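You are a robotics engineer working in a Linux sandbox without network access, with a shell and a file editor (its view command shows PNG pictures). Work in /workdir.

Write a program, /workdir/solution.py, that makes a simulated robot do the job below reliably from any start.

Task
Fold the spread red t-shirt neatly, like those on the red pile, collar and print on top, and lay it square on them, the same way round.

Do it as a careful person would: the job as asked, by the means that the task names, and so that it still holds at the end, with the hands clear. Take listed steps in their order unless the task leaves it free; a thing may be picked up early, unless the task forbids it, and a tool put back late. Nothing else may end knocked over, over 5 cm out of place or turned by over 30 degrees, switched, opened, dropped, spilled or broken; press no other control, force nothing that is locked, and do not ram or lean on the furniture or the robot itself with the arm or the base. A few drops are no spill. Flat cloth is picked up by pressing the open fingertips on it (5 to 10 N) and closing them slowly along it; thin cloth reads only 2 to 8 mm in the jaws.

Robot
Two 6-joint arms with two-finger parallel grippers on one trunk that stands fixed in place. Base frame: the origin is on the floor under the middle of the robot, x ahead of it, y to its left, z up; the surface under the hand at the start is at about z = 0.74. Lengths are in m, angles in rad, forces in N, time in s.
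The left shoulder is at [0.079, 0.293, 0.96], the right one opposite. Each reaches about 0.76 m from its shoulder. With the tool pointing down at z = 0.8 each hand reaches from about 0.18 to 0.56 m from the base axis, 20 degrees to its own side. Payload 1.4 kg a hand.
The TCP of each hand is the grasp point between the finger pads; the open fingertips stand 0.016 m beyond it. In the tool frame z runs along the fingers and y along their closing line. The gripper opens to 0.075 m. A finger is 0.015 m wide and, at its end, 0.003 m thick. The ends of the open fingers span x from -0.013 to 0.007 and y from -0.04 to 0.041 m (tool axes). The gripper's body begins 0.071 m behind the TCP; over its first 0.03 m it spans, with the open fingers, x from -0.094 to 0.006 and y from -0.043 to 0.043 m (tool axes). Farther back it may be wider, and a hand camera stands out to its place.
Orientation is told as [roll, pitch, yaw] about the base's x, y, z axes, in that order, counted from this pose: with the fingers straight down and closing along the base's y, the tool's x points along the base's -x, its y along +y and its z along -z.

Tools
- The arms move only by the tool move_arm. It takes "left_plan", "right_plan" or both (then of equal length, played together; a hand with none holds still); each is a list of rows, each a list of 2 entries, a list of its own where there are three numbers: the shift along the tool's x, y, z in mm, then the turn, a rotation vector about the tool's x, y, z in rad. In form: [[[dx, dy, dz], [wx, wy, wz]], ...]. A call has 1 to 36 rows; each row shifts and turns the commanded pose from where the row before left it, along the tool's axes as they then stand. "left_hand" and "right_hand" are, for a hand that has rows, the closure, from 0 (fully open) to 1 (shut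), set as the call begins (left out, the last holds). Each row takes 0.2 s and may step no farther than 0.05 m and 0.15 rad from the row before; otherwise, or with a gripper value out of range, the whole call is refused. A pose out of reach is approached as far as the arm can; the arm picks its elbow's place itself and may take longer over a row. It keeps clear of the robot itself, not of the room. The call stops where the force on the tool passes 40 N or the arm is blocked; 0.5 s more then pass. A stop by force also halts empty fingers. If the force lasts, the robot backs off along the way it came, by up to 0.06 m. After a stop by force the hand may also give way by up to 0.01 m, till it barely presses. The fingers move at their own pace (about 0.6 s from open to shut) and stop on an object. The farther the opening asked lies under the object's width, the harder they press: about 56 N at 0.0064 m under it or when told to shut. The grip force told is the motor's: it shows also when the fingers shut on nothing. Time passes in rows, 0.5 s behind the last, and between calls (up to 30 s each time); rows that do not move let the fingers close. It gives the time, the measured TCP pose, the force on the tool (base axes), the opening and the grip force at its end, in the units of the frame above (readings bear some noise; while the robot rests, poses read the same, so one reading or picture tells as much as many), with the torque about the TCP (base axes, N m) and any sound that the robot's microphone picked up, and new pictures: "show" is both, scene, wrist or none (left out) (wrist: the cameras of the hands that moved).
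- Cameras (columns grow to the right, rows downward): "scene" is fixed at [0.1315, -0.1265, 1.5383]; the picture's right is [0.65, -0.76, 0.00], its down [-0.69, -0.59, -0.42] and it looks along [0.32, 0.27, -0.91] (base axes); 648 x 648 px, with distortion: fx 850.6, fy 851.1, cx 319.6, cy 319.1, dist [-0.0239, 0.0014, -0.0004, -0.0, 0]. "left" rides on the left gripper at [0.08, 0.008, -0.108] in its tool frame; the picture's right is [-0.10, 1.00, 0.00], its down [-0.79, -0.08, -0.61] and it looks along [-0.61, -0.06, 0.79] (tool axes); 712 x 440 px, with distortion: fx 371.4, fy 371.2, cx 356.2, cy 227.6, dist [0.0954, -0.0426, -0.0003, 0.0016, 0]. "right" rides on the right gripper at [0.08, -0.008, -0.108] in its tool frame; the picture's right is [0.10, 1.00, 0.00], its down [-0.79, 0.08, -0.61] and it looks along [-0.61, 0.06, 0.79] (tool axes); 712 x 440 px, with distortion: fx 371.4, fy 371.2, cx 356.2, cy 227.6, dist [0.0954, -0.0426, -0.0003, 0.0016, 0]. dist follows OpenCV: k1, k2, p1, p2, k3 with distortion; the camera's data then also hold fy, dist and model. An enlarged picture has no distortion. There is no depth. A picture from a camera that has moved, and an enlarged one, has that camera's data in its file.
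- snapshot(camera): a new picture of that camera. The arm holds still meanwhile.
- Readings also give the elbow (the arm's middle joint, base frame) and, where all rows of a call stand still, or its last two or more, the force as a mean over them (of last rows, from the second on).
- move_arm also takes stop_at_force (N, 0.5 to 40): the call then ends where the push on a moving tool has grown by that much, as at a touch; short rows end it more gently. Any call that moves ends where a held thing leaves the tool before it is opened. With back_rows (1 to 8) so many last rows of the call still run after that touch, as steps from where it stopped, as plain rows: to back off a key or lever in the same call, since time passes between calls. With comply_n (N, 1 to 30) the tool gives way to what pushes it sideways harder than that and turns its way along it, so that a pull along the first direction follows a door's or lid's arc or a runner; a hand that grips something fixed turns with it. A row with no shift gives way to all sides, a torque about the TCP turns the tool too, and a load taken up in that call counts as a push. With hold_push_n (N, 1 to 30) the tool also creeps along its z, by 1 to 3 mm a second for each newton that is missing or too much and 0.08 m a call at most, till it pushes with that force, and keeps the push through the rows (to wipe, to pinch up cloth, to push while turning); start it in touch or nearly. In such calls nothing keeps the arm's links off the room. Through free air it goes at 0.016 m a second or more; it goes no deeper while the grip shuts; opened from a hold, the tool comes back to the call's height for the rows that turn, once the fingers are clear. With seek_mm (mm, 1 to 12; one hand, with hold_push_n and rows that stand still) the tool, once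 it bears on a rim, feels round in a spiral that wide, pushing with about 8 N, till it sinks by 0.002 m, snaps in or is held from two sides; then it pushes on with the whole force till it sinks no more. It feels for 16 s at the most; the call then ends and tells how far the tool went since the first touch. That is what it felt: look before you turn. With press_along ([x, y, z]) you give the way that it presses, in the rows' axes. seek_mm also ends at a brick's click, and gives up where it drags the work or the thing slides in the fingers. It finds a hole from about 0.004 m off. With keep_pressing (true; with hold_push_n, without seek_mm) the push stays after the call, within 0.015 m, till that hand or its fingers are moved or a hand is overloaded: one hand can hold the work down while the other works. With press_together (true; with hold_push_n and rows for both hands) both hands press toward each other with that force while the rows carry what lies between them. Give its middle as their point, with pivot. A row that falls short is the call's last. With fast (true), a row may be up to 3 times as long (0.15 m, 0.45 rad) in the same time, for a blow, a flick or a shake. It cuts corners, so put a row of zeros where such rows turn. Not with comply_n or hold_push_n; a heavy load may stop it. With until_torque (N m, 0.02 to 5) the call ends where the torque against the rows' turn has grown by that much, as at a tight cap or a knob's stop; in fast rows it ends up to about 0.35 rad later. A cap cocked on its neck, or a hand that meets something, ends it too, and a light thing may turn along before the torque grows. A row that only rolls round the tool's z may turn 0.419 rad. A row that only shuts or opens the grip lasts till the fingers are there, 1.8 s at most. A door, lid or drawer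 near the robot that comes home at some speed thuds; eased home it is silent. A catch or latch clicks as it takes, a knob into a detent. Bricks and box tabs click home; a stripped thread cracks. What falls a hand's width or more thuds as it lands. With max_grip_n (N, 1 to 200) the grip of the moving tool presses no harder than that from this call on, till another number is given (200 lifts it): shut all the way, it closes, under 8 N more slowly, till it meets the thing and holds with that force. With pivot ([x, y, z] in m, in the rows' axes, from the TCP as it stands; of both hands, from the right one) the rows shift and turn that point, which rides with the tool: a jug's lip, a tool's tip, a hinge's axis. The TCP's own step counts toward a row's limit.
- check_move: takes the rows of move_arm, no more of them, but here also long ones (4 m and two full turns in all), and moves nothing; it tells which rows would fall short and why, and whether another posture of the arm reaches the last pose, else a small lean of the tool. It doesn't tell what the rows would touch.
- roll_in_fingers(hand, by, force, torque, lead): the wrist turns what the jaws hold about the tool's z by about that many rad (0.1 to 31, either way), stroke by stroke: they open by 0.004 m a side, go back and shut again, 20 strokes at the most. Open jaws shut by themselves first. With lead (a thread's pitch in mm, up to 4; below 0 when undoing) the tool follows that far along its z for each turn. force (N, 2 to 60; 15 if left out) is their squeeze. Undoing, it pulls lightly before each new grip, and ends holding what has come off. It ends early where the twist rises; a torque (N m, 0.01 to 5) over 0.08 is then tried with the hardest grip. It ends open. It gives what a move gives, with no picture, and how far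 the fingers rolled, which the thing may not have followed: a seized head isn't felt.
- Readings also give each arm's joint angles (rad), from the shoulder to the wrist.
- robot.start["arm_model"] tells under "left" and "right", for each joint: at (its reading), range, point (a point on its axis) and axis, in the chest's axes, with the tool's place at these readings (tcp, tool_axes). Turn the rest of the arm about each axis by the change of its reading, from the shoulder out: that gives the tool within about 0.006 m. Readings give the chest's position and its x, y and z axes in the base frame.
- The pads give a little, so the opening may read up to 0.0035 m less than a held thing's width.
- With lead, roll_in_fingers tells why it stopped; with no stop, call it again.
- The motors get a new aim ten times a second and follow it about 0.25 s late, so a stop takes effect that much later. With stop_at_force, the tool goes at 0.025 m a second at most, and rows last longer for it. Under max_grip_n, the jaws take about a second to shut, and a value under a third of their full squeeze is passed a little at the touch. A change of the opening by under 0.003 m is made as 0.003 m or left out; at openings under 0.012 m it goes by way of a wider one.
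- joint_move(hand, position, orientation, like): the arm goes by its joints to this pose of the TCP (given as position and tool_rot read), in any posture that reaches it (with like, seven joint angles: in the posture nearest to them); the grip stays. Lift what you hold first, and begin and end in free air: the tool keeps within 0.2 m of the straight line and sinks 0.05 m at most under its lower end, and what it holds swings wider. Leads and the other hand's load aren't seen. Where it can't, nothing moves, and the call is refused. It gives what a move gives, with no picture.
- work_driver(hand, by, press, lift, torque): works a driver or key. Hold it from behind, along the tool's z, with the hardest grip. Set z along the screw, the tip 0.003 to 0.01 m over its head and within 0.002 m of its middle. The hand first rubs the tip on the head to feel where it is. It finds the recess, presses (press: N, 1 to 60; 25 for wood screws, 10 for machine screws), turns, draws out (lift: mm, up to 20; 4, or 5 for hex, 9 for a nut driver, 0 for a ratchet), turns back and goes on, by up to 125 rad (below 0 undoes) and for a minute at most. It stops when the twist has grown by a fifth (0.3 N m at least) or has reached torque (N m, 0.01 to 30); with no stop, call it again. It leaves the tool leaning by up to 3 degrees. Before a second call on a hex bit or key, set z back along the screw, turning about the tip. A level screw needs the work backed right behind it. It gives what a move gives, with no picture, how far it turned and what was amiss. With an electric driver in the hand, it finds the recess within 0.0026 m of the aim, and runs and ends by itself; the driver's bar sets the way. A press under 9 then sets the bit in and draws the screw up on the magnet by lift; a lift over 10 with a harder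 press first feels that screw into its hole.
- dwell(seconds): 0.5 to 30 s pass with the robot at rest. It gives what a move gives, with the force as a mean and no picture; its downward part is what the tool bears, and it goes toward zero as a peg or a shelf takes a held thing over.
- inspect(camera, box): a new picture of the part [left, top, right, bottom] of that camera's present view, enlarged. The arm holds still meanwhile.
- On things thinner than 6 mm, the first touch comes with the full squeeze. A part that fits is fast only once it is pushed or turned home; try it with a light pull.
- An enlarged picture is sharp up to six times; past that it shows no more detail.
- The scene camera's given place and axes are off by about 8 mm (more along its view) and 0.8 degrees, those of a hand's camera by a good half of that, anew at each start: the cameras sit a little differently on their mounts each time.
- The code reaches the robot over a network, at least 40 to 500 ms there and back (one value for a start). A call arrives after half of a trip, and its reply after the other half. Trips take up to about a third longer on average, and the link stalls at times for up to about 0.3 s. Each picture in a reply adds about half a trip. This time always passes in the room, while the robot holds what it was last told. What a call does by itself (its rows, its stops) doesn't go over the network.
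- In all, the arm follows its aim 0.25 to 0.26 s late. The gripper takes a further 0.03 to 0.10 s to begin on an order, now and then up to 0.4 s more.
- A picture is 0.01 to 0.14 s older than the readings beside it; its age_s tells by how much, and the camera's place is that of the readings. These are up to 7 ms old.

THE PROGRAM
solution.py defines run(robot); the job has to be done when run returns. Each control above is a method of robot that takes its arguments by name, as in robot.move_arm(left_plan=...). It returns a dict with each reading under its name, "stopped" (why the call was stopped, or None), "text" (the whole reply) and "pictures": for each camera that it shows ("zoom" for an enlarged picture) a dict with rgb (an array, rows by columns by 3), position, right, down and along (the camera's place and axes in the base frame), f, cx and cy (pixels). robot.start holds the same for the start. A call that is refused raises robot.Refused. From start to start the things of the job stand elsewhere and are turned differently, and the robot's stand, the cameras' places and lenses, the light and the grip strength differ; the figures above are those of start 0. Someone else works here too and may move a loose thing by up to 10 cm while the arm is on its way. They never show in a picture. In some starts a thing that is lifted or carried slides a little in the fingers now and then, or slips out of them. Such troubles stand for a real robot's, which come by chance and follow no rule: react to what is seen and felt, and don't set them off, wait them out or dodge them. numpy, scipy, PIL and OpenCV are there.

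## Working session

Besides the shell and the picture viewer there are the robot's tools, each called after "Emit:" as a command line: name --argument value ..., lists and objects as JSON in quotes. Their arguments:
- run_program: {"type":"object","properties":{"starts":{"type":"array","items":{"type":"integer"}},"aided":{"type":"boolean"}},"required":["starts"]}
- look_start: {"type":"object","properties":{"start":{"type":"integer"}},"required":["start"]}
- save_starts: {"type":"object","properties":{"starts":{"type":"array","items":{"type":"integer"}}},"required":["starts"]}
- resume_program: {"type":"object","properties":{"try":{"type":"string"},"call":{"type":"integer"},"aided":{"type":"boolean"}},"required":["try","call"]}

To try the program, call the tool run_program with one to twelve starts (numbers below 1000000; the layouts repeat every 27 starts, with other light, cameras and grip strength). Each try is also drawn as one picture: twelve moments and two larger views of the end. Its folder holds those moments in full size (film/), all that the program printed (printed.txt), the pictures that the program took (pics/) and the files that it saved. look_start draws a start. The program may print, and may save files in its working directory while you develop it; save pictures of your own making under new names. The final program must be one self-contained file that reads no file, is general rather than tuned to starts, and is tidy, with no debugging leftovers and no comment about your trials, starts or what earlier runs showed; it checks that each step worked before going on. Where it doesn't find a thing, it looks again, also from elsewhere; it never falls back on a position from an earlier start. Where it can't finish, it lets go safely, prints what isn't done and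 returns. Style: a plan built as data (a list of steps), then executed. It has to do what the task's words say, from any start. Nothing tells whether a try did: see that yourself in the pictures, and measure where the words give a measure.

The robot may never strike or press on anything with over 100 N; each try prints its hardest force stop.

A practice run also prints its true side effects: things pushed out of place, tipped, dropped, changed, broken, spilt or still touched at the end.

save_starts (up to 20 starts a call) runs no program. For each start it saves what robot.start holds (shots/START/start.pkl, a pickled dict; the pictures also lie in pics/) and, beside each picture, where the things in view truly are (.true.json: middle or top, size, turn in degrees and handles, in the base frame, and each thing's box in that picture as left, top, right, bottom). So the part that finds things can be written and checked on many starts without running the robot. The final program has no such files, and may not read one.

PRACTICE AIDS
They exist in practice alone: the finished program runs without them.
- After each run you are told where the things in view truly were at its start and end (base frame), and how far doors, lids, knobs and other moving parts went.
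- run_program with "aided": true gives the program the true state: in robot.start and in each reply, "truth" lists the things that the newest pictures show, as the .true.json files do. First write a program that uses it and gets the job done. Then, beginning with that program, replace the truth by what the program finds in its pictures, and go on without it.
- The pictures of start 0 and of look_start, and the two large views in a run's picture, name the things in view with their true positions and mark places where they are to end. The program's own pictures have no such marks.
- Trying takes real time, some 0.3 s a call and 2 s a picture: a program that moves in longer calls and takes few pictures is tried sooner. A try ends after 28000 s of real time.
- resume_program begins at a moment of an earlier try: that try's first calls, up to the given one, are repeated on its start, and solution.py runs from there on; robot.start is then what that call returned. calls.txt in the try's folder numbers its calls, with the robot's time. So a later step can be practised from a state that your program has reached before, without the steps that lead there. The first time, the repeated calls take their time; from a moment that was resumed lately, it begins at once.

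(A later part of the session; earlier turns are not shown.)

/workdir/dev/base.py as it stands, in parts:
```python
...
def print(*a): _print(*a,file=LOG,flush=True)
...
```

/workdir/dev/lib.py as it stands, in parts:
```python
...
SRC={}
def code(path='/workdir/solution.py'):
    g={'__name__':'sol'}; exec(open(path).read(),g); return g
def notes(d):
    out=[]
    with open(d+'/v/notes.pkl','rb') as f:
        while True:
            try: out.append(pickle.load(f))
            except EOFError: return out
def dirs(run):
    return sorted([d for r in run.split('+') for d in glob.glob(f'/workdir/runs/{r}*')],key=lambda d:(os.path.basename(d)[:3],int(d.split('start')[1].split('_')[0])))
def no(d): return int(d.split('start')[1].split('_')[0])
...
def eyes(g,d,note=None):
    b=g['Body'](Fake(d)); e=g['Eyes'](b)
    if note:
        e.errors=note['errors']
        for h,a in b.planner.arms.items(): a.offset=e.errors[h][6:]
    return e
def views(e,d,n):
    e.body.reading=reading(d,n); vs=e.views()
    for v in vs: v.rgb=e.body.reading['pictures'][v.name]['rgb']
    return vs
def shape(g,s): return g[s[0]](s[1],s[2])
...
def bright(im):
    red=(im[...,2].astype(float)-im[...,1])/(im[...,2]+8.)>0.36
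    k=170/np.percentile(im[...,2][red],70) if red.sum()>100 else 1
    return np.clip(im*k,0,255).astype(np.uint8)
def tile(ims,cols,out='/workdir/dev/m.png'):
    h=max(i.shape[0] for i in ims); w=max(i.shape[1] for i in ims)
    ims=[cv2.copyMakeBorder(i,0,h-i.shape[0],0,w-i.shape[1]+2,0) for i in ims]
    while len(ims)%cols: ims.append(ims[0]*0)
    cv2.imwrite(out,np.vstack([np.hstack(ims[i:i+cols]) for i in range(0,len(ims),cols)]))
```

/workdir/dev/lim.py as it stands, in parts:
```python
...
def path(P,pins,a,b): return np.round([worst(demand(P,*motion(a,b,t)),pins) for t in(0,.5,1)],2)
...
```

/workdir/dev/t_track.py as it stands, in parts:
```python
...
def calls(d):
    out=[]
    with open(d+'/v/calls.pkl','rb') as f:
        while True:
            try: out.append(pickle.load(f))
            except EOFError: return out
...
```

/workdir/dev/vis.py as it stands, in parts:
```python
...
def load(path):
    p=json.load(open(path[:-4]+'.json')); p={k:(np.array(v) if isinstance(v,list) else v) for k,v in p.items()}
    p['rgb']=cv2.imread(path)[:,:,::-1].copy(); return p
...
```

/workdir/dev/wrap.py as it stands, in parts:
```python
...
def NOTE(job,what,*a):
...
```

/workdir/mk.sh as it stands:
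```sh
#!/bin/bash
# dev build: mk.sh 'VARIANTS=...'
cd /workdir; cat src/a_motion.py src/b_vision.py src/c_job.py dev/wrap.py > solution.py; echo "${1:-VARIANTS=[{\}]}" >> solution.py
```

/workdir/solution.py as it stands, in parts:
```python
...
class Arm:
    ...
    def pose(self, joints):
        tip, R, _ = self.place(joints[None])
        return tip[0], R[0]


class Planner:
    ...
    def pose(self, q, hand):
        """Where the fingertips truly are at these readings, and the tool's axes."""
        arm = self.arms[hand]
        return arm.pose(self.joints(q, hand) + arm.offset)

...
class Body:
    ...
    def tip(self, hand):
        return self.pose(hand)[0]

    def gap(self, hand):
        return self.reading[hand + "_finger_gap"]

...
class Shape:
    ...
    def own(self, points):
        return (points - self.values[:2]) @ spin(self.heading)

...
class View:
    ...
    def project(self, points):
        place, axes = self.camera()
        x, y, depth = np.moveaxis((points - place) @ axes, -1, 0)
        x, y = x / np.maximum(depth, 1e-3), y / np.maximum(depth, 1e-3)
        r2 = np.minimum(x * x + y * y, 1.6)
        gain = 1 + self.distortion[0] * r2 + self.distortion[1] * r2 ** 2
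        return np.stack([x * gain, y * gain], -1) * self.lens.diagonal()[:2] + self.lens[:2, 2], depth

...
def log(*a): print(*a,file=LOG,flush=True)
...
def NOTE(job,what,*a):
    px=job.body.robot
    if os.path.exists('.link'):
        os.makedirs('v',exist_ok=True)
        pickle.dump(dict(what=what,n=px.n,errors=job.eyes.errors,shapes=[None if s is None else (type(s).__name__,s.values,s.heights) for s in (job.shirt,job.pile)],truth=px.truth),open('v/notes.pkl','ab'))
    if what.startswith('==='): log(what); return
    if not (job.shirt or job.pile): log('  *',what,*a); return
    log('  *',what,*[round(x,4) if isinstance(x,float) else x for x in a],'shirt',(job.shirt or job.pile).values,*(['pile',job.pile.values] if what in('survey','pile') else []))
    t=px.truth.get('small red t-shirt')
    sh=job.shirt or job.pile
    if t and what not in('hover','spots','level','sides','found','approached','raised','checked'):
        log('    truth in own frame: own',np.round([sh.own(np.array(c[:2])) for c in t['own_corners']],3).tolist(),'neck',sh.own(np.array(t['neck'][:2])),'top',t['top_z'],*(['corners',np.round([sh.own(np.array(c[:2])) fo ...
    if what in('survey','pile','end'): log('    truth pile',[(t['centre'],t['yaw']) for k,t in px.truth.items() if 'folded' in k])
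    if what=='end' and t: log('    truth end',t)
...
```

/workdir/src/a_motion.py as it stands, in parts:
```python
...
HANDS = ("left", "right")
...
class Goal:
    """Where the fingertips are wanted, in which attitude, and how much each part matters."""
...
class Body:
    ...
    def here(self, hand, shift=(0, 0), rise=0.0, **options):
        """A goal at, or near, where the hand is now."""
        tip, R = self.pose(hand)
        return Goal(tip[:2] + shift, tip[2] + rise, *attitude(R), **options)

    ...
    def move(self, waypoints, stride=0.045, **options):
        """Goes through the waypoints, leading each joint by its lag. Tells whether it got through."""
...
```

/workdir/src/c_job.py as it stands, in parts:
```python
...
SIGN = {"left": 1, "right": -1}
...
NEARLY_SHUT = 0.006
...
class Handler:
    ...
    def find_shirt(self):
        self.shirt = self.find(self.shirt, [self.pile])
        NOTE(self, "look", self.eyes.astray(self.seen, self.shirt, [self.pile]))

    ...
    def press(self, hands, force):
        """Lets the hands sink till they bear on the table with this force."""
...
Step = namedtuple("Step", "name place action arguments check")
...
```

```bash
cd /workdir/dev && cat > hang.py <<'EOF'
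from lib import *
run,what=sys.argv[1:3]; ims=[]
for d in dirs(run):
    g=code(d+'/solution.py'); cur=''; got={}
    for nt in notes(d):
        if nt['what'].startswith('==='): cur=nt['what']
        elif 'lay the' in cur: got[nt['what']]=nt
    if what not in got or 'laid' not in got: continue
    nt=got[what]; e=eyes(g,d,nt); n=nt['n']
    if not os.path.exists(f'{d}/v/{n:03d}_scene.png'): continue
    v=[v for v in views(e,d,n) if v.name=='scene'][0]
    l,r=e.body.tip('left'),e.body.tip('right'); m=(l+r)/2
    # view onto the vertical plane through the hands
    zs=np.arange(m[2]+0.04,m[2]-0.27,-0.001); ys=np.arange(m[1]+.165,m[1]-.165,-0.001)
    Z,Y=np.meshgrid(zs,ys,indexing='ij'); P=np.dstack([np.full(Z.shape,m[0]),Y,Z])
    px=np.float32(v.project(P)[0]); im=bright(cv2.remap(np.ascontiguousarray(v.rgb[:,:,::-1]),px[...,0],px[...,1],cv2.INTER_LINEAR))
    t=got['laid']['truth']['small red t-shirt']; pl=shape(g,got['laid']['shapes'][1])
    cv2.line(im,(165,0),(165,310),(255,255,0),1)
    cv2.putText(im,f"{no(d)} neck {1000*pl.own(np.array(t['neck'][:2]))[1]:.0f} x{m[0]:.2f} z{m[2]:.2f}",(3,22),0,.5,(255,255,0),2); ims.append(im)
tile(ims,4)
EOF
python3 hang.py 025 hanging
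```

```text
(no output)
```

View /workdir/dev/m.png

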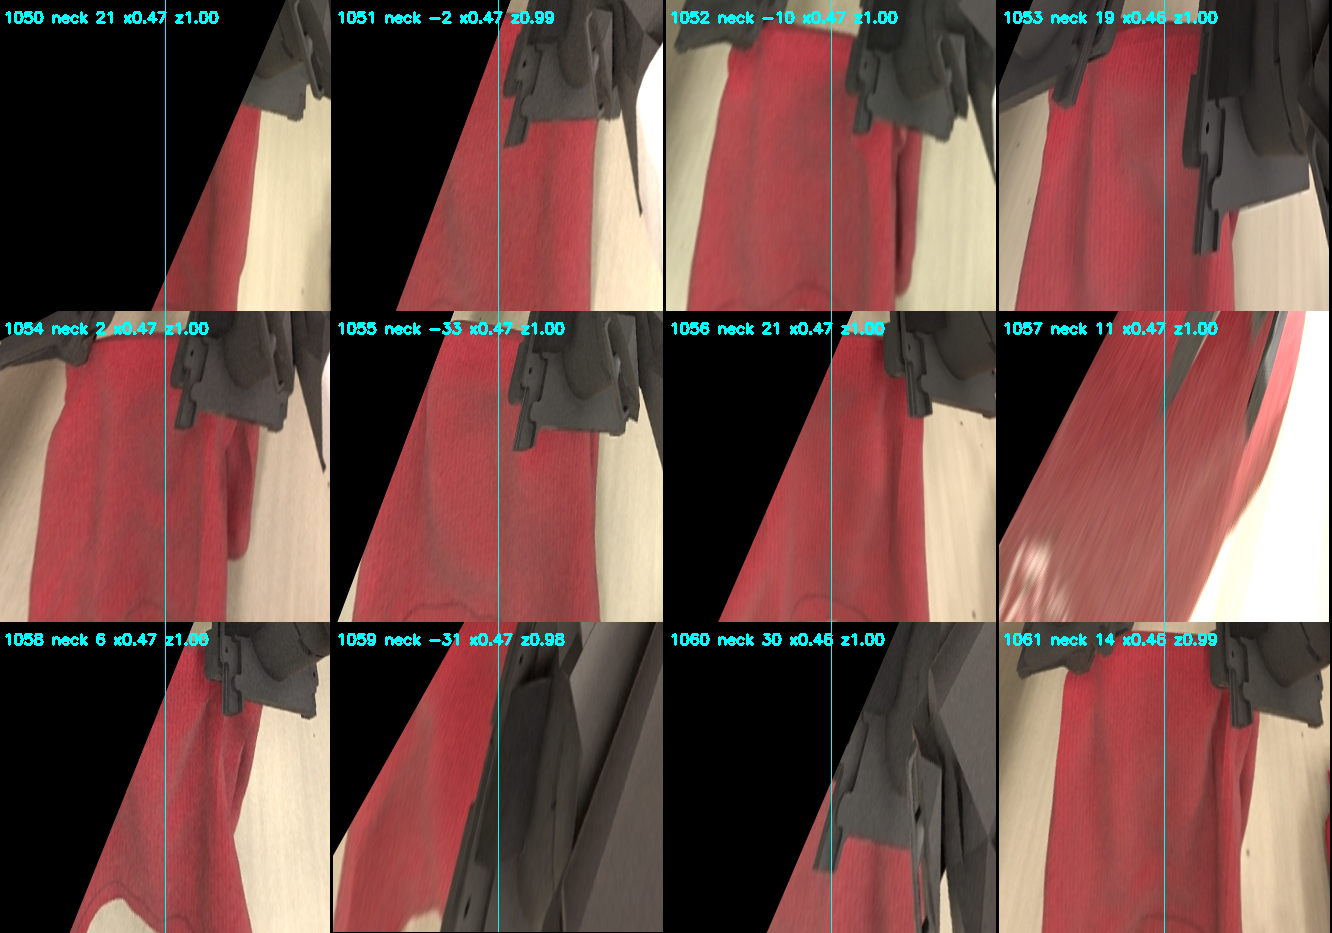

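```bash
cd /workdir/dev && cat > sk2.py <<'EOF'
from lib import *
def calls_of(d):
    out=[]
    with open(d+'/v/calls.pkl','rb') as f:
        while True:
            try: out.append(pickle.load(f))
            except EOFError: return out
R=[]; S=np.load('/tmp/sk.npy')
for i,d in enumerate(dirs(sys.argv[1])):
    g=code(d+'/solution.py'); cur=''; got={}
    for nt in notes(d):
        if nt['what'].startswith('==='): cur=nt['what']
        elif 'lay the' in cur: got[nt['what']]=nt
    C=calls_of(d); e=eyes(g,d,got['laid']); n=got['pinched']['n']
    row=[]
    for h,s in(('left',1),('right',-1)):
        def z(n,side):
            e.body.reading=C[n-1][1]; tip,Rm=e.body.pose(h); return tip[2]+side*s*e.body.gap(h)/2*Rm[2,1]
        table=z(n-3,1); cloth=z(n-2,-1); e.body.reading=C[n-1][1]
        row+=[table-0.74,cloth-table,z(n,0)-table]
    row=np.array(row)*1000
    R.append(np.r_[row,row[0]-row[3],row[1]-row[4],row[2]-row[5],S[i,-2:]]); print(no(d),' '.join(f'{x:6.1f}' for x in R[-1]))
R=np.array(R); names='tabL clothL shutL tabR clothR shutR dtab dcloth dshut NECK ANG'.split()
print('    ',' '.join(f'{n:>6}' for n in names))
print('mean',' '.join(f'{x:6.1f}' for x in R.mean(0))); print('sd  ',' '.join(f'{x:6.1f}' for x in R.std(0)))
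for k in(-2,-1): print('corr',' '.join(f'{np.corrcoef(R[:,i],R[:,k])[0,1]:6.2f}' for i in range(R.shape[1])))
np.save('/tmp/sk2.npy',R)
EOF
python3 sk2.py 028+030
```

```text
1074   -2.6    6.1    4.9   -0.1    3.8    4.0   -2.4    2.3    0.9    1.1   -2.4
1075    0.9    4.1    4.1    2.2    1.2    2.3   -1.3    3.0    1.8   30.7    5.7
1076   -1.6    4.4    3.9    3.2    3.7    3.1   -4.8    0.7    0.8   -9.4   -5.1
1077    7.3    1.6    1.0   -0.0    3.4    2.7    7.3   -1.7   -1.6    5.7    4.5
1078   -2.5    4.8    3.9    2.0    3.8    3.4   -4.5    0.9    0.5   -4.2    0.6
1079   -3.3    5.2    4.5    1.4    4.0    4.7   -4.6    1.2   -0.2   -4.3   -2.6
1080    6.7    5.1    5.2    1.6    2.6    3.4    5.1    2.5    1.8   25.9    1.4
1081    3.7    4.0    3.5   -0.8    4.9    4.8    4.5   -0.9   -1.4    6.9    3.1
1082   -7.5    5.8    4.9   10.2    1.2    0.7  -17.7    4.6    4.3  -21.7   -4.6
1083    0.4    4.7    4.7    4.0    5.3    6.0   -3.6   -0.7   -1.3   14.6   -1.2
1084    2.7    4.0    3.9    5.5    4.2    4.2   -2.9   -0.3   -0.3   -4.8   -0.8
1085    0.0    5.5    5.3    2.9    5.7    4.6   -2.9   -0.2    0.7   11.3    2.3
1098    5.3    4.5    4.2    1.6    1.8    2.2    3.7    2.7    2.0   17.9    2.2
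1099    0.6    5.3    3.8    3.2    2.7    2.5   -2.5    2.6    1.4   11.2    2.8
1100    5.8    4.4    4.1    0.4    4.4    3.8    5.4   -0.0    0.3   13.3    2.4
1101   -0.2    5.7    4.4    4.4    3.0    3.1   -4.6    2.7    1.3   -8.5   -2.5
1102   -0.6    5.4    4.9    1.0    1.9    1.4   -1.6    3.4    3.5   27.0    3.6
1103   -1.3    5.2    4.7    6.8    4.6    4.4   -8.1    0.6    0.2  -15.0   -6.8
1104    8.7    1.6    0.2    4.7    4.9    4.1    4.1   -3.3   -3.9   19.1    4.2
1105   -4.6    5.9    3.8    3.3    2.1    2.0   -7.9    3.7    1.8    6.5    1.2
1106   -1.4    4.1    3.0    4.8    4.1    4.8   -6.2   -0.0   -1.9    3.3   -1.5
1107   -0.9    5.7    4.7    1.9    1.4    1.8   -2.8    4.3    2.9   -4.0   -0.0
1108   -2.6    0.0    0.4    0.6    3.8    3.9   -3.1   -3.7   -3.5  -10.0    3.5
1109   -8.0    5.5    3.7    4.1    1.1    0.4  -12.1    4.4    3.2  -32.6   -8.2
       tabL clothL  shutL   tabR clothR  shutR   dtab dcloth  dshut   NECK    ANG
mean    0.2    4.5    3.8    2.9    3.3    3.3   -2.6    1.2    0.6    3.3    0.1
sd      4.3    1.5    1.4    2.4    1.4    1.4    5.6    2.3    2.0   15.3    3.6
corr   0.67  -0.12   0.03  -0.44   0.09   0.20   0.69  -0.13  -0.12   1.00   0.79
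corr   0.63  -0.48  -0.37  -0.55   0.07   0.09   0.72  -0.35  -0.31   0.79   1.00
```

```bash
cd /workdir/dev && head -40 t_tips.py; python3 - <<'EOF'
from lib import *
ims=[]
for d in dirs('030'):
    g=code(d+'/solution.py')
    nt=[n for n in notes(d) if n['what']=='hover'][-1]; e=eyes(g,d,nt); s=shape(g,nt['shapes'][0])
    vs={v.name:v for v in views(e,d,nt['n'])}
    for cam in('left','right'):
        v=vs[cam]; im=cv2.resize(bright(np.ascontiguousarray(v.rgb[:,:,::-1])),None,fx=1.3,fy=1.3)
        for h,c in (('left',(0,255,255)),('right',(255,255,0))):
            tip,R=e.body.pose(h); gap=e.body.gap(h)
            P=np.array([tip+R[:,1]*sg*(gap/2+0.0015) for sg in(1,-1)])
            for p in v.project(P)[0]: cv2.circle(im,np.int32(p*1.3).tolist(),2,c,-1)
        im=im[190:460,310:600].copy()
        cv2.putText(im,f'{no(d)} {cam}',(3,22),0,.6,(255,255,0),2)
        ims.append(im)
tile(ims,6)
EOF
```

```text
from lib import *
ims=[]
for d in dirs('016'):
    g=code(d+'/solution.py'); nt=[n for n in notes(d) if n['what']=='hover'][0]; e=eyes(g,d,nt)
    for v in views(e,d,nt['n']):
        if v.name=='scene': continue
        tip,R=e.body.pose(v.name); gap=e.body.gap(v.name); im=np.ascontiguousarray(v.rgb[:,:,::-1]); k=3
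        im=cv2.resize(im[140:260,240:470],None,fx=k,fy=k,interpolation=cv2.INTER_CUBIC); im=np.clip(im*1.5,0,255).astype(np.uint8)
        for s in (-1,1):
            for dx in (0,0.01,-0.01):
                px=v.project((tip+R@[dx,s*(gap/2+0.001),0])[None])[0][0]; cv2.circle(im,np.int32((px-[240,140]+0.5)*k).tolist(),4,(0,255,255) if dx==0 else (255,255,0),-1)
        ims.append(cv2.resize(im,None,fx=0.38,fy=0.38,interpolation=cv2.INTER_AREA))
tile(ims,6)
print(e.planner.arms['right'].range)
```

View /workdir/dev/m.png

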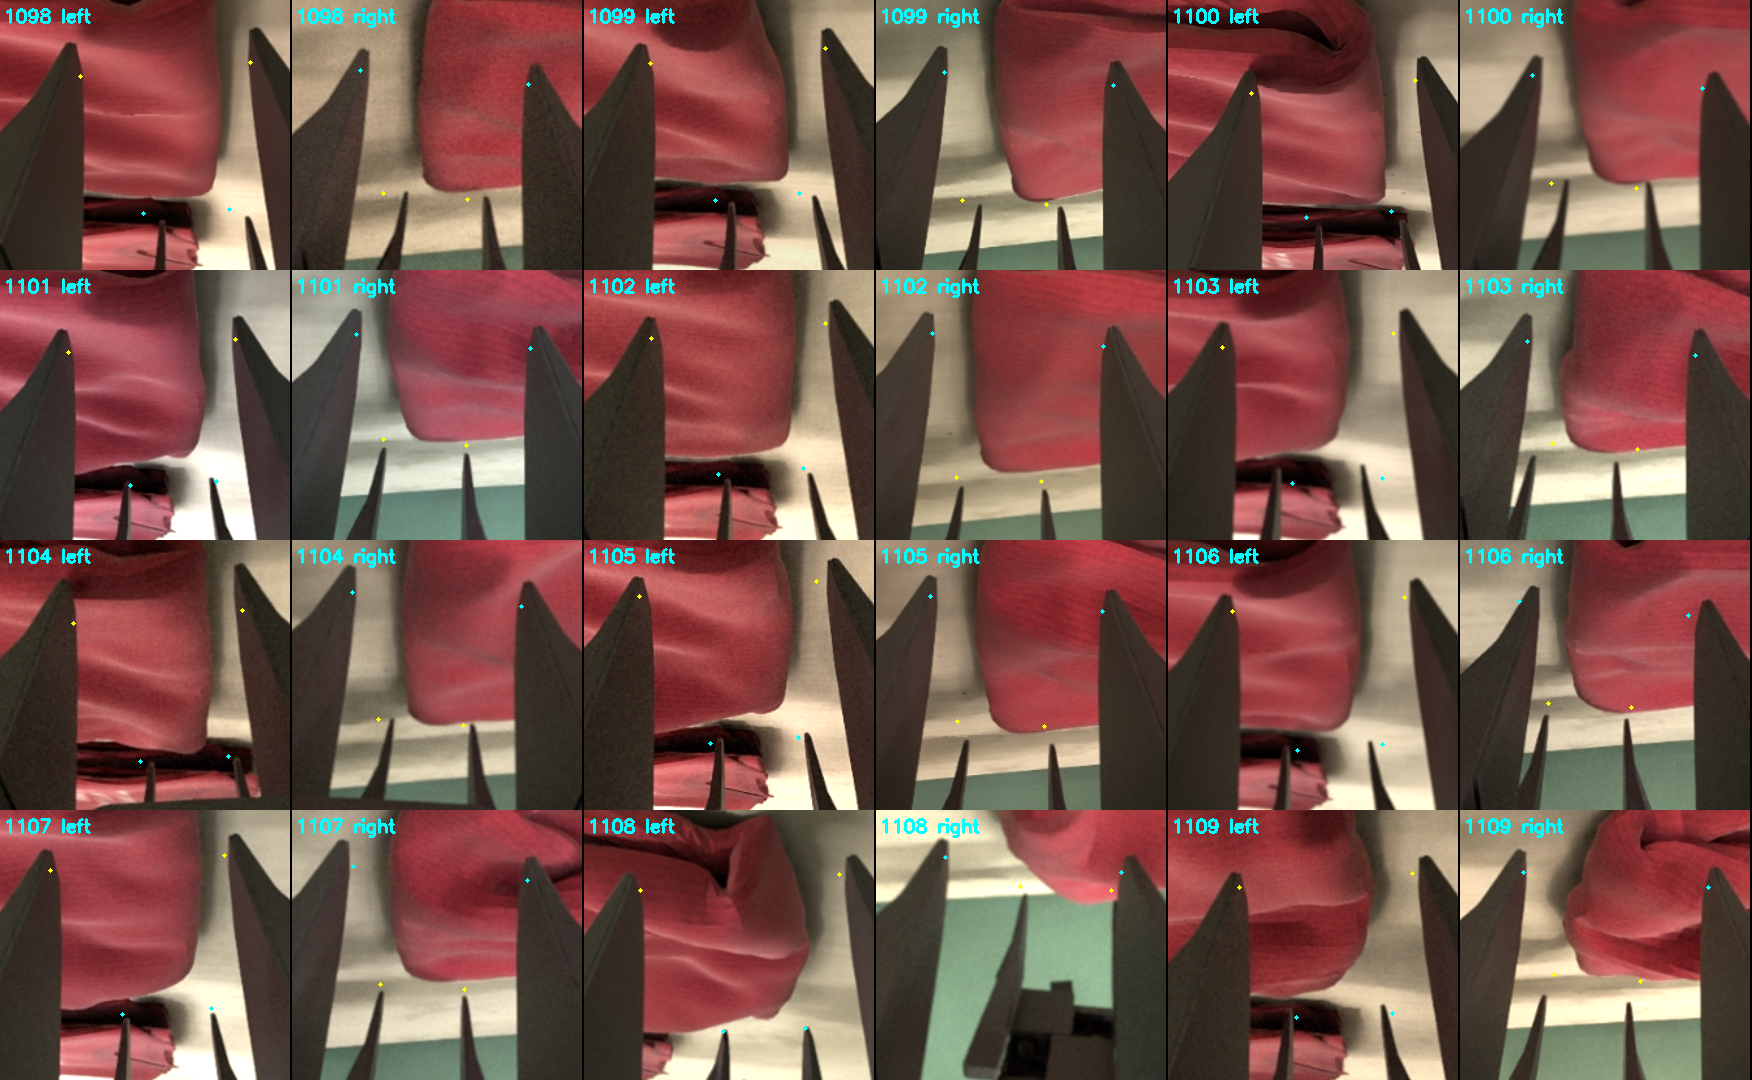

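```bash
cd /workdir && cat > dev/exp1.py <<'EOF'
def exp(job):
    body=job.body
    for x,y,z,touch in ((0.275,0,0.775,1),(0.25,0,0.99,0),(0.37,0,0.96,0),(0.43,0,0.775,1),(0.56,0,0.775,1),(0.47,0.14,0.775,1),(0.44,0.14,0.96,0),(0.47,-0.13,0.96,0),(0.47,-0.13,0.80,1),(0.25,-0.13,0.80,1),(0.33,0.14,0.775,1)):
        def goals(z,firm=1.0): return {h:Goal([x,y+s*0.085],z,-s*np.pi/2,0,0.45,care=(2,30,1),firm=firm) for h,s in SIGN.items()}
        body.move([goals(max(z,0.83),0.3),goals(z)],gaps=dict.fromkeys(HANDS,0.06),show='both')
        NOTE(job,'sight',x,y,z)
        if touch:
            body.move(goals(0.757),gaps=dict.fromkeys(HANDS,NEARLY_SHUT))
            job.press(HANDS,3)
            NOTE(job,'touch',x,y)
            body.move({h:body.here(h,rise=0.06,firm=0.3) for h in HANDS})
    job.find_shirt()
VARIANTS=[dict(plan=lambda P:[P[0],Step('exp',None,exp,(),lambda j:True)])]
EOF
./mk.sh "$(cat dev/exp1.py)"; OMP_NUM_THREADS=1 python3 dev/mock2.py 0 2>&1 | tail -12 | cut -c1-220
```

```text
  * touch 0.25 -0.13 shirt [ 0.233  0.088 -0.13   1.     1.     1.     1.   ]
#34 [61.2] n=2  l [ 0.252 -0.048  0.823] a[-1.57  0.01  0.46] F[0, 0, 0] g0.006 0.1 | r [ 0.254 -0.214  0.822] a[ 1.57 -0.02  0.46] F[0, 0, 0] g0.006 0.0
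#35 [63.6] n=9 show=both left_hand=0.2 right_hand=0.2 l [0.327 0.226 0.77 ] a[-1.57 -0.02  0.45] F[0, 0, 0] g0.06 0.1 | r [0.325 0.053 0.768] a[1.57 0.02 0.44] F[0, 0, 0] g0.06 0.0
  * sight 0.33 0.14 0.775 shirt [ 0.233  0.088 -0.13   1.     1.     1.     1.   ]
#36 [64.4] n=1 left_hand=0.92 right_hand=0.92 l [0.328 0.225 0.755] a[-1.57 -0.01  0.45] F[0, 0, 0] g0.006 0.1 | r [0.33  0.053 0.754] a[ 1.57 -0.    0.44] F[0, 0, 0] g0.006 0.0
#37 [67.0] n=10 hold_push_n=3 press_along=[0.42983423608597254, 0.004408101845805456, 0.902897058432746] l [0.328 0.225 0.755] a[-1.57 -0.01  0.45] F[0, 0, 0] g0.006 0.1 | r [0.33  0.053 0.754] a[ 1.57 -0.    0.44] F[0, 
  * touch 0.33 0.14 shirt [ 0.233  0.088 -0.13   1.     1.     1.     1.   ]
#38 [68.0] n=2  l [0.334 0.224 0.822] a[-1.57  0.02  0.45] F[0, 0, 0] g0.006 0.1 | r [0.334 0.057 0.823] a[ 1.57 -0.02  0.46] F[0, 0, 0] g0.006 0.0
#39 [71.0] n=12 show=both l [0.33  0.442 0.948] a[-1.09 -0.01 -0.01] F[0, 0, 0] g0.006 0.1 | r [ 0.33  -0.442  0.947] a[ 1.1   0.01 -0.01] F[0, 0, 0] g0.006 0.0
  * found 1.0 shirt [ 0.233  0.088 -0.13   1.     1.     1.     1.   ]
  * look 0.0 shirt [ 0.233  0.088 -0.13   1.     1.     1.     1.   ]
cpu 2.2 sim 71
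```

Emit:
run_program --starts '[1110,1111,1112,1113,1114,1115,1116,1117,1118,1119,1120,1121]' --aided true

```text
start 1110: the program ran to its end; ended at 92 s after 46 calls; force stops 0; side effects: none; picture: runs/031_start1110/film.png
truly, at the start (base frame, m): small red t-shirt middle [0.467, 0.096, 0.742], its own corners (two of the hem, then the upper outer ends) [[0.216, -0.098, 0.742], [0.199, 0.267, 0.743], [0.581, 0.376, 0.743], [0.606, -0.172, 0.743]], the middle of its top edge [0.691, 0.106, 0.742], 100% lying open; folded red t-shirt middle [0.382, -0.411, 0.771], turned -89.0 degrees; folded red t-shirt middle [0.379, -0.408, 0.75], turned -91.0 degrees
truly, at the end (base frame, m): small red t-shirt middle [0.47, 0.095, 0.742], its own corners (two of the hem, then the upper outer ends) [[0.223, -0.099, 0.742], [0.201, 0.263, 0.742], [0.581, 0.375, 0.742], [0.608, -0.171, 0.741]], the middle of its top edge [0.692, 0.106, 0.742], 100% lying open; folded red t-shirt middle [0.382, -0.411, 0.771], turned -89.0 degrees; folded red t-shirt middle [0.379, -0.408, 0.75], turned -91.0 degrees

start 1111: the program ran to its end; ended at 98 s after 46 calls; force stops 0; side effects: none; picture: runs/031_start1111/film.png
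truly, at the start (base frame, m): small red t-shirt middle [0.486, 0.088, 0.742], its own corners (two of the hem, then the upper outer ends) [[0.179, 0.008, 0.742], [0.307, 0.349, 0.743], [0.702, 0.3, 0.743], [0.509, -0.214, 0.743]], the middle of its top edge [0.696, 0.009, 0.742], 100% lying open; folded red t-shirt middle [0.332, -0.411, 0.771], turned -89.0 degrees; folded red t-shirt middle [0.329, -0.408, 0.75], turned -91.0 degrees
truly, at the end (base frame, m): small red t-shirt middle [0.488, 0.087, 0.742], its own corners (two of the hem, then the upper outer ends) [[0.185, 0.006, 0.742], [0.307, 0.346, 0.742], [0.701, 0.3, 0.742], [0.511, -0.212, 0.742]], the middle of its top edge [0.696, 0.011, 0.742], 100% lying open; folded red t-shirt middle [0.332, -0.411, 0.771], turned -89.0 degrees; folded red t-shirt middle [0.329, -0.408, 0.75], turned -91.0 degrees

start 1112: the program ran to its end; ended at 99 s after 46 calls; force stops 0; side effects: none; picture: runs/031_start1112/film.png
truly, at the start (base frame, m): small red t-shirt middle [0.456, -0.009, 0.742], its own corners (two of the hem, then the upper outer ends) [[0.228, -0.23, 0.742], [0.171, 0.13, 0.743], [0.538, 0.282, 0.743], [0.624, -0.26, 0.743]], the middle of its top edge [0.677, 0.027, 0.742], 100% lying open; folded red t-shirt middle [0.332, -0.511, 0.771], turned -89.0 degrees; folded red t-shirt middle [0.329, -0.508, 0.75], turned -91.0 degrees
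truly, at the end (base frame, m): small red t-shirt middle [0.458, -0.009, 0.742], its own corners (two of the hem, then the upper outer ends) [[0.23, -0.226, 0.742], [0.178, 0.129, 0.742], [0.538, 0.28, 0.741], [0.624, -0.26, 0.742]], the middle of its top edge [0.678, 0.026, 0.742], 100% lying open; folded red t-shirt middle [0.332, -0.511, 0.771], turned -89.0 degrees; folded red t-shirt middle [0.329, -0.508, 0.75], turned -91.0 degrees

start 1113: the program ran to its end; ended at 89 s after 46 calls; force stops 0; side effects: none; picture: runs/031_start1113/film.png
truly, at the start (base frame, m): small red t-shirt middle [0.481, 0.003, 0.742], its own corners (two of the hem, then the upper outer ends) [[0.243, -0.207, 0.742], [0.203, 0.155, 0.743], [0.577, 0.29, 0.743], [0.638, -0.256, 0.743]], the middle of its top edge [0.704, 0.028, 0.742], 100% lying open; folded red t-shirt middle [0.332, -0.461, 0.771], turned -89.0 degrees; folded red t-shirt middle [0.329, -0.458, 0.75], turned -91.0 degrees
truly, at the end (base frame, m): small red t-shirt middle [0.483, 0.003, 0.742], its own corners (two of the hem, then the upper outer ends) [[0.246, -0.203, 0.742], [0.209, 0.153, 0.742], [0.577, 0.288, 0.742], [0.637, -0.256, 0.742]], the middle of its top edge [0.704, 0.028, 0.742], 100% lying open; folded red t-shirt middle [0.332, -0.461, 0.771], turned -89.0 degrees; folded red t-shirt middle [0.329, -0.458, 0.75], turned -91.0 degrees

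start 1114: the program ran to its end; ended at 108 s after 46 calls; force stops 0; side effects: none; picture: runs/031_start1114/film.png
truly, at the start (base frame, m): small red t-shirt middle [0.454, -0.003, 0.742], its own corners (two of the hem, then the upper outer ends) [[0.221, -0.218, 0.742], [0.172, 0.143, 0.743], [0.544, 0.286, 0.743], [0.616, -0.258, 0.743]], the middle of its top edge [0.676, 0.027, 0.742], 100% lying open; folded red t-shirt middle [0.332, -0.461, 0.771], turned -89.0 degrees; folded red t-shirt middle [0.329, -0.458, 0.75], turned -91.0 degrees
truly, at the end (base frame, m): small red t-shirt middle [0.456, -0.003, 0.742], its own corners (two of the hem, then the upper outer ends) [[0.224, -0.217, 0.742], [0.175, 0.141, 0.742], [0.543, 0.285, 0.741], [0.615, -0.258, 0.742]], the middle of its top edge [0.677, 0.027, 0.742], 100% lying open; folded red t-shirt middle [0.332, -0.461, 0.771], turned -89.0 degrees; folded red t-shirt middle [0.329, -0.458, 0.75], turned -91.0 degrees

start 1115: the program ran to its end; ended at 106 s after 46 calls; force stops 0; side effects: none; picture: runs/031_start1115/film.png
truly, at the start (base frame, m): small red t-shirt middle [0.51, 0.151, 0.742], its own corners (two of the hem, then the upper outer ends) [[0.228, 0.006, 0.742], [0.278, 0.367, 0.743], [0.673, 0.405, 0.743], [0.598, -0.139, 0.743]], the middle of its top edge [0.732, 0.12, 0.742], 100% lying open; folded red t-shirt middle [0.382, -0.361, 0.771], turned -89.0 degrees; folded red t-shirt middle [0.379, -0.358, 0.75], turned -91.0 degrees
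truly, at the end (base frame, m): small red t-shirt middle [0.511, 0.15, 0.742], its own corners (two of the hem, then the upper outer ends) [[0.231, 0.005, 0.742], [0.28, 0.365, 0.742], [0.673, 0.405, 0.742], [0.598, -0.138, 0.742]], the middle of its top edge [0.732, 0.12, 0.742], 100% lying open; folded red t-shirt middle [0.382, -0.361, 0.771], turned -89.0 degrees; folded red t-shirt middle [0.379, -0.358, 0.75], turned -91.0 degrees

start 1116: the program ran to its end; ended at 90 s after 46 calls; force stops 0; side effects: none; picture: runs/031_start1116/film.png
truly, at the start (base frame, m): small red t-shirt middle [0.516, 0.024, 0.742], its own corners (two of the hem, then the upper outer ends) [[0.252, -0.152, 0.742], [0.261, 0.212, 0.743], [0.65, 0.295, 0.743], [0.636, -0.254, 0.743]], the middle of its top edge [0.74, 0.018, 0.742], 100% lying open; folded red t-shirt middle [0.382, -0.411, 0.771], turned -89.0 degrees; folded red t-shirt middle [0.379, -0.408, 0.75], turned -91.0 degrees
truly, at the end (base frame, m): small red t-shirt middle [0.518, 0.024, 0.742], its own corners (two of the hem, then the upper outer ends) [[0.255, -0.149, 0.742], [0.266, 0.211, 0.742], [0.649, 0.294, 0.742], [0.636, -0.254, 0.742]], the middle of its top edge [0.74, 0.018, 0.742], 100% lying open; folded red t-shirt middle [0.382, -0.411, 0.771], turned -89.0 degrees; folded red t-shirt middle [0.379, -0.408, 0.75], turned -91.0 degrees

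start 1117: the program ran to its end; ended at 124 s after 54 calls; force stops 0; side effects: none; picture: runs/031_start1117/film.png
truly, at the start (base frame, m): small red t-shirt middle [0.477, 0.038, 0.742], its own corners (two of the hem, then the upper outer ends) [[0.24, -0.173, 0.742], [0.198, 0.19, 0.743], [0.572, 0.325, 0.743], [0.634, -0.221, 0.743]], the middle of its top edge [0.699, 0.063, 0.742], 100% lying open; folded red t-shirt middle [0.332, -0.461, 0.771], turned -89.0 degrees; folded red t-shirt middle [0.329, -0.458, 0.75], turned -91.0 degrees
truly, at the end (base frame, m): small red t-shirt middle [0.48, 0.037, 0.743], its own corners (two of the hem, then the upper outer ends) [[0.247, -0.172, 0.742], [0.206, 0.186, 0.743], [0.573, 0.317, 0.747], [0.643, -0.214, 0.743]], the middle of its top edge [0.678, 0.073, 0.742], 99% lying open; folded red t-shirt middle [0.332, -0.461, 0.771], turned -89.0 degrees; folded red t-shirt middle [0.329, -0.458, 0.75], turned -91.0 degrees

start 1118: the program ran to its end; ended at 92 s after 46 calls; force stops 0; side effects: none; picture: runs/031_start1118/film.png
truly, at the start (base frame, m): small red t-shirt middle [0.451, 0.067, 0.742], its own corners (two of the hem, then the upper outer ends) [[0.168, -0.077, 0.742], [0.22, 0.284, 0.743], [0.615, 0.32, 0.743], [0.538, -0.223, 0.743]], the middle of its top edge [0.673, 0.035, 0.742], 100% lying open; folded red t-shirt middle [0.332, -0.411, 0.771], turned -89.0 degrees; folded red t-shirt middle [0.329, -0.408, 0.75], turned -91.0 degrees
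truly, at the end (base frame, m): small red t-shirt middle [0.455, 0.066, 0.742], its own corners (two of the hem, then the upper outer ends) [[0.175, -0.079, 0.742], [0.226, 0.282, 0.742], [0.616, 0.319, 0.741], [0.543, -0.221, 0.741]], the middle of its top edge [0.675, 0.035, 0.742], 100% lying open; folded red t-shirt middle [0.332, -0.411, 0.771], turned -89.0 degrees; folded red t-shirt middle [0.329, -0.408, 0.75], turned -91.0 degrees

start 1119: the program ran to its end; ended at 103 s after 46 calls; force stops 0; side effects: none; picture: runs/031_start1119/film.png
truly, at the start (base frame, m): small red t-shirt middle [0.49, -0.033, 0.742], its own corners (two of the hem, then the upper outer ends) [[0.274, -0.266, 0.742], [0.198, 0.09, 0.743], [0.556, 0.262, 0.743], [0.672, -0.275, 0.743]], the middle of its top edge [0.709, 0.014, 0.742], 100% lying open; folded red t-shirt middle [0.332, -0.511, 0.771], turned -89.0 degrees; folded red t-shirt middle [0.329, -0.508, 0.75], turned -91.0 degrees
truly, at the end (base frame, m): small red t-shirt middle [0.492, -0.033, 0.742], its own corners (two of the hem, then the upper outer ends) [[0.276, -0.263, 0.742], [0.205, 0.093, 0.742], [0.556, 0.26, 0.742], [0.671, -0.275, 0.742]], the middle of its top edge [0.709, 0.013, 0.742], 100% lying open; folded red t-shirt middle [0.332, -0.511, 0.771], turned -89.0 degrees; folded red t-shirt middle [0.329, -0.508, 0.75], turned -91.0 degrees

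start 1120: the program ran to its end; ended at 99 s after 46 calls; force stops 0; side effects: none; picture: runs/031_start1120/film.png
truly, at the start (base frame, m): small red t-shirt middle [0.432, 0.043, 0.742], its own corners (two of the hem, then the upper outer ends) [[0.173, -0.141, 0.742], [0.171, 0.224, 0.743], [0.558, 0.318, 0.743], [0.56, -0.231, 0.743]], the middle of its top edge [0.656, 0.044, 0.742], 100% lying open; folded red t-shirt middle [0.332, -0.461, 0.771], turned -89.0 degrees; folded red t-shirt middle [0.329, -0.458, 0.75], turned -91.0 degrees
truly, at the end (base frame, m): small red t-shirt middle [0.434, 0.042, 0.742], its own corners (two of the hem, then the upper outer ends) [[0.179, -0.142, 0.742], [0.173, 0.22, 0.742], [0.553, 0.317, 0.741], [0.563, -0.229, 0.741]], the middle of its top edge [0.657, 0.046, 0.742], 100% lying open; folded red t-shirt middle [0.332, -0.461, 0.771], turned -89.0 degrees; folded red t-shirt middle [0.329, -0.458, 0.75], turned -91.0 degrees

start 1121: the program ran to its end; ended at 101 s after 46 calls; force stops 0; side effects: none; picture: runs/031_start1121/film.png
truly, at the start (base frame, m): small red t-shirt middle [0.469, 0.01, 0.742], its own corners (two of the hem, then the upper outer ends) [[0.198, -0.154, 0.742], [0.222, 0.209, 0.743], [0.614, 0.276, 0.743], [0.577, -0.272, 0.743]], the middle of its top edge [0.692, -0.005, 0.742], 100% lying open; folded red t-shirt middle [0.332, -0.461, 0.771], turned -89.0 degrees
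truly, at the end (base frame, m): small red t-shirt middle [0.471, 0.01, 0.742], its own corners (two of the hem, then the upper outer ends) [[0.201, -0.152, 0.742], [0.226, 0.208, 0.742], [0.613, 0.274, 0.742], [0.577, -0.271, 0.742]], the middle of its top edge [0.694, -0.005, 0.742], 100% lying open; folded red t-shirt middle [0.332, -0.461, 0.771], turned -89.0 degrees; folded red t-shirt middle [0.329, -0.458, 0.75], turned -91.0 degrees
```

```bash
cd /workdir/dev && grep -n -B2 -A3 "      >" ../runs/031_start1117/log.txt | cut -c1-230 | head -40; cat > si.py <<'EOF'
from lib import *
def sight(e,v,show=None):
    other='left' if v.name=='right' else 'right'
    tip,R=e.body.pose(other); gap=e.body.gap(other)
    lum=cv2.GaussianBlur(np.float32(v.rgb).max(axis=2),(0,0),0.7)
    shifts=np.arange(-0.025,0.0251,0.0005)
    S,side,off,h=np.meshgrid(shifts,[-1,1],[-0.003,0.0025],np.linspace(-0.035,-0.012,8),indexing='ij')
    P=tip+np.stack([0*S,S+side*(gap/2+off),h],-1)@R.T
    px=v.project(P)[0]
    val=np.log(8+g['map_coordinates'](lum,[px[...,1],px[...,0]],order=1,mode='nearest'))
    c=(val[:,:,0]-val[:,:,1]).mean(-1)
    c=c.min(axis=1)+c.mean(axis=1)
    k=c.argmax()
    return shifts[k],c[k]/2,px[k]
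if __name__=='__main__':
  ims=[]
  for d in dirs('031'):
    g=code(d+'/solution.py'); out=[]
    for nt in notes(d):
        if nt['what']!='sight': continue
        e=eyes(g,d,nt); o=[]
        for v in sorted(views(e,d,nt['n']),key=lambda v:v.name):
            if v.name=='scene': continue
            s,c,px=sight(e,v); o.append(f"{1000*s*(1 if v.name=='left' else 1):5.1f}({c:.1f})")
            if no(d)==int(sys.argv[1]):
                im=np.ascontiguousarray(v.rgb[:,:,::-1])
                for p in px[:,1].reshape(-1,2)[::2]: cv2.circle(im,np.int32(p+.5).tolist(),1,(0,255,255),-1)
                ims.append(im[130:440,220:500])
        out.append('/'.join(o))
    print(no(d),' '.join(out))
  tile(ims,6)
EOF
python3 si.py 1115
```

```text
1110  -4.0(0.4)/ -3.5(1.1)  -4.0(0.8)/ -4.0(0.7)  -3.0(0.7)/ -4.5(0.8) -25.0(0.3)/ -2.5(1.1)  -5.0(1.3)/ -5.0(1.2)  -3.0(0.9)/ -3.0(1.2)  -1.0(1.0)/  0.5(0.8)  -5.5(0.7)/ -5.5(0.8)  -4.0(1.1)/ -4.0(1.1)  -5.5(0.9)/ -5.5(0.7)  -3.0(1.0)/ -2.5(1.2)
1111   2.5(0.3)/ -6.5(1.1)  -0.5(0.9)/ -6.5(0.6)  -1.5(1.0)/ -5.5(0.7)  -5.0(0.4)/ -6.0(1.2)  -1.0(1.4)/ -6.0(1.2)  -0.5(1.0)/ -4.0(1.3)   0.5(1.0)/ -3.5(0.6)  -1.0(1.0)/ -5.5(0.7)  -2.0(1.1)/ -7.0(1.1)  -4.5(1.1)/ -8.5(0.8)   1.5(0.8)/ -2.5(1.2)
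1112  -6.0(0.9)/-11.0(0.9)   0.0(0.8)/ -7.5(0.7)  -2.0(0.9)/ -6.5(0.7)  -5.5(0.9)/ -9.5(1.0)  -5.0(1.3)/-11.5(0.9)  -7.5(1.0)/-11.5(1.1)  -0.5(1.0)/ -5.0(0.7)  -1.0(1.0)/ -5.5(0.6)  -2.0(1.0)/ -8.5(1.0)  -5.5(0.8)/ -9.0(0.6)  -7.0(0.9)/-11.0(1.0)
1113  20.0(0.8)/ 24.0(1.3)  20.0(0.6)/ 23.0(0.9)  18.5(0.7)/ 23.0(0.9) -24.5(0.4)/ 23.0(1.2)  20.0(1.0)/ 20.5(1.2)  18.0(0.9)/ 21.5(1.1)  21.5(0.6)/ 25.0(0.8)  18.0(0.7)/ 22.0(0.9)  17.0(0.9)/ 21.0(1.1)  18.5(0.4)/ 22.0(1.3)  19.0(1.1)/ 22.5(1.1)
1114  -1.0(0.7)/ -2.0(1.2)  -0.5(1.0)/ -4.0(0.7)  -2.0(1.0)/ -3.5(0.7)  -1.0(0.5)/ -2.0(1.1)  -1.0(1.4)/ -2.5(1.3)  -2.0(1.0)/ -4.0(1.2)   0.0(1.0)/ -0.5(0.7)  -2.0(0.9)/ -4.0(0.8)   0.0(1.2)/ -3.0(1.1)  -3.0(1.3)/ -4.5(0.8)  -1.5(0.9)/ -3.0(1.2)
1115  -6.5(0.6)/ -4.5(1.0)  -2.5(1.0)/ -4.0(0.7)  -3.0(0.9)/ -3.0(0.7)   0.5(0.1)/ -4.0(1.2)  -3.0(1.4)/ -4.0(1.2)  -5.5(0.7)/ -5.5(1.3)  -2.5(1.3)/ -2.0(0.8)  -3.0(1.1)/ -3.0(0.8)  -2.0(1.2)/ -3.5(1.1)  -5.5(1.1)/ -4.5(0.8)  -5.5(1.0)/ -5.0(1.3)
1116  -7.0(0.5)/ -8.5(0.9)  -2.5(1.1)/ -7.5(0.6)  -2.5(1.0)/ -5.0(0.7) -24.0(0.3)/ -8.0(1.1)  -5.5(1.4)/ -9.0(1.1)  -7.5(1.0)/-10.0(1.1)  -0.5(1.2)/ -3.5(0.7)  -4.0(1.2)/ -6.5(0.7)  -3.5(1.2)/ -7.0(1.1)  -6.5(1.0)/ -9.5(0.7)  -8.0(0.9)/-10.0(1.2)
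1117  -8.0(0.5)/ -7.0(1.1)  -1.0(0.8)/ -2.0(0.8)  -2.0(0.9)/ -0.5(0.8)  -6.5(0.5)/ -4.5(1.0)  -7.5(1.3)/ -7.0(1.2)  -8.0(1.3)/ -7.0(1.2)   0.5(1.0)/  3.0(0.8)  -2.0(0.9)/ -1.0(0.8)  -5.5(0.9)/ -4.0(1.0)  -8.0(0.9)/ -6.5(0.6)  -8.0(0.8)/ -7.5(1.1)
1118 -10.5(0.1)/ -0.5(1.2)  -1.0(0.9)/ -1.5(0.8)  -2.5(1.1)/ -1.5(0.8)  -5.5(0.2)/ -0.5(1.2)  -0.5(1.3)/ -1.5(1.4)  -1.5(1.0)/ -1.0(1.3)  -2.0(1.0)/ -0.5(0.7)  -2.5(0.9)/ -2.5(0.8)  -2.0(1.1)/ -2.0(1.2)  -1.0(1.0)/ -2.0(1.0)  -0.5(0.7)/  1.5(1.2)
1119  -3.0(0.9)/ -5.5(1.0)   2.5(0.7)/ -1.0(0.7)   1.5(0.6)/  1.0(0.8)  -4.0(0.9)/ -4.5(1.0)  -2.5(1.4)/ -4.0(1.2)  -2.0(1.2)/ -3.5(1.1)   4.5(1.1)/  3.5(0.8)  -0.5(1.0)/ -1.0(0.8)  -1.0(0.9)/ -3.0(1.1)  -3.5(0.9)/ -5.0(0.6)  -5.0(0.8)/ -6.5(1.1)
1120 -12.5(0.5)/-13.5(1.1)  -7.5(0.9)/-10.5(0.8)  -9.5(1.1)/-11.0(0.8) -11.0(0.7)/-12.5(1.2)  -9.5(1.3)/-13.0(1.1) -12.0(1.2)/-14.0(1.3)  -7.0(1.0)/ -8.5(0.7)  -8.0(1.0)/-11.0(0.8)  -9.5(1.1)/-12.5(1.1) -13.0(1.0)/-15.5(0.6) -13.5(0.9)/-14.0(1.1)
1121  20.5(1.0)/ 13.5(1.3)  20.0(0.9)/ 11.0(0.8)  17.0(0.7)/ 10.5(0.8)  18.0(0.4)/ 13.0(1.1)  20.0(1.1)/ 14.0(1.3)  20.5(1.2)/ 14.5(1.1)  20.5(0.7)/ 16.0(0.7)  17.0(0.7)/  9.5(0.8)  17.0(1.2)/ 10.0(1.2)  16.0(0.8)/  9.5(1.3)  21.5(1.2)/ 16.0(1.2)
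```

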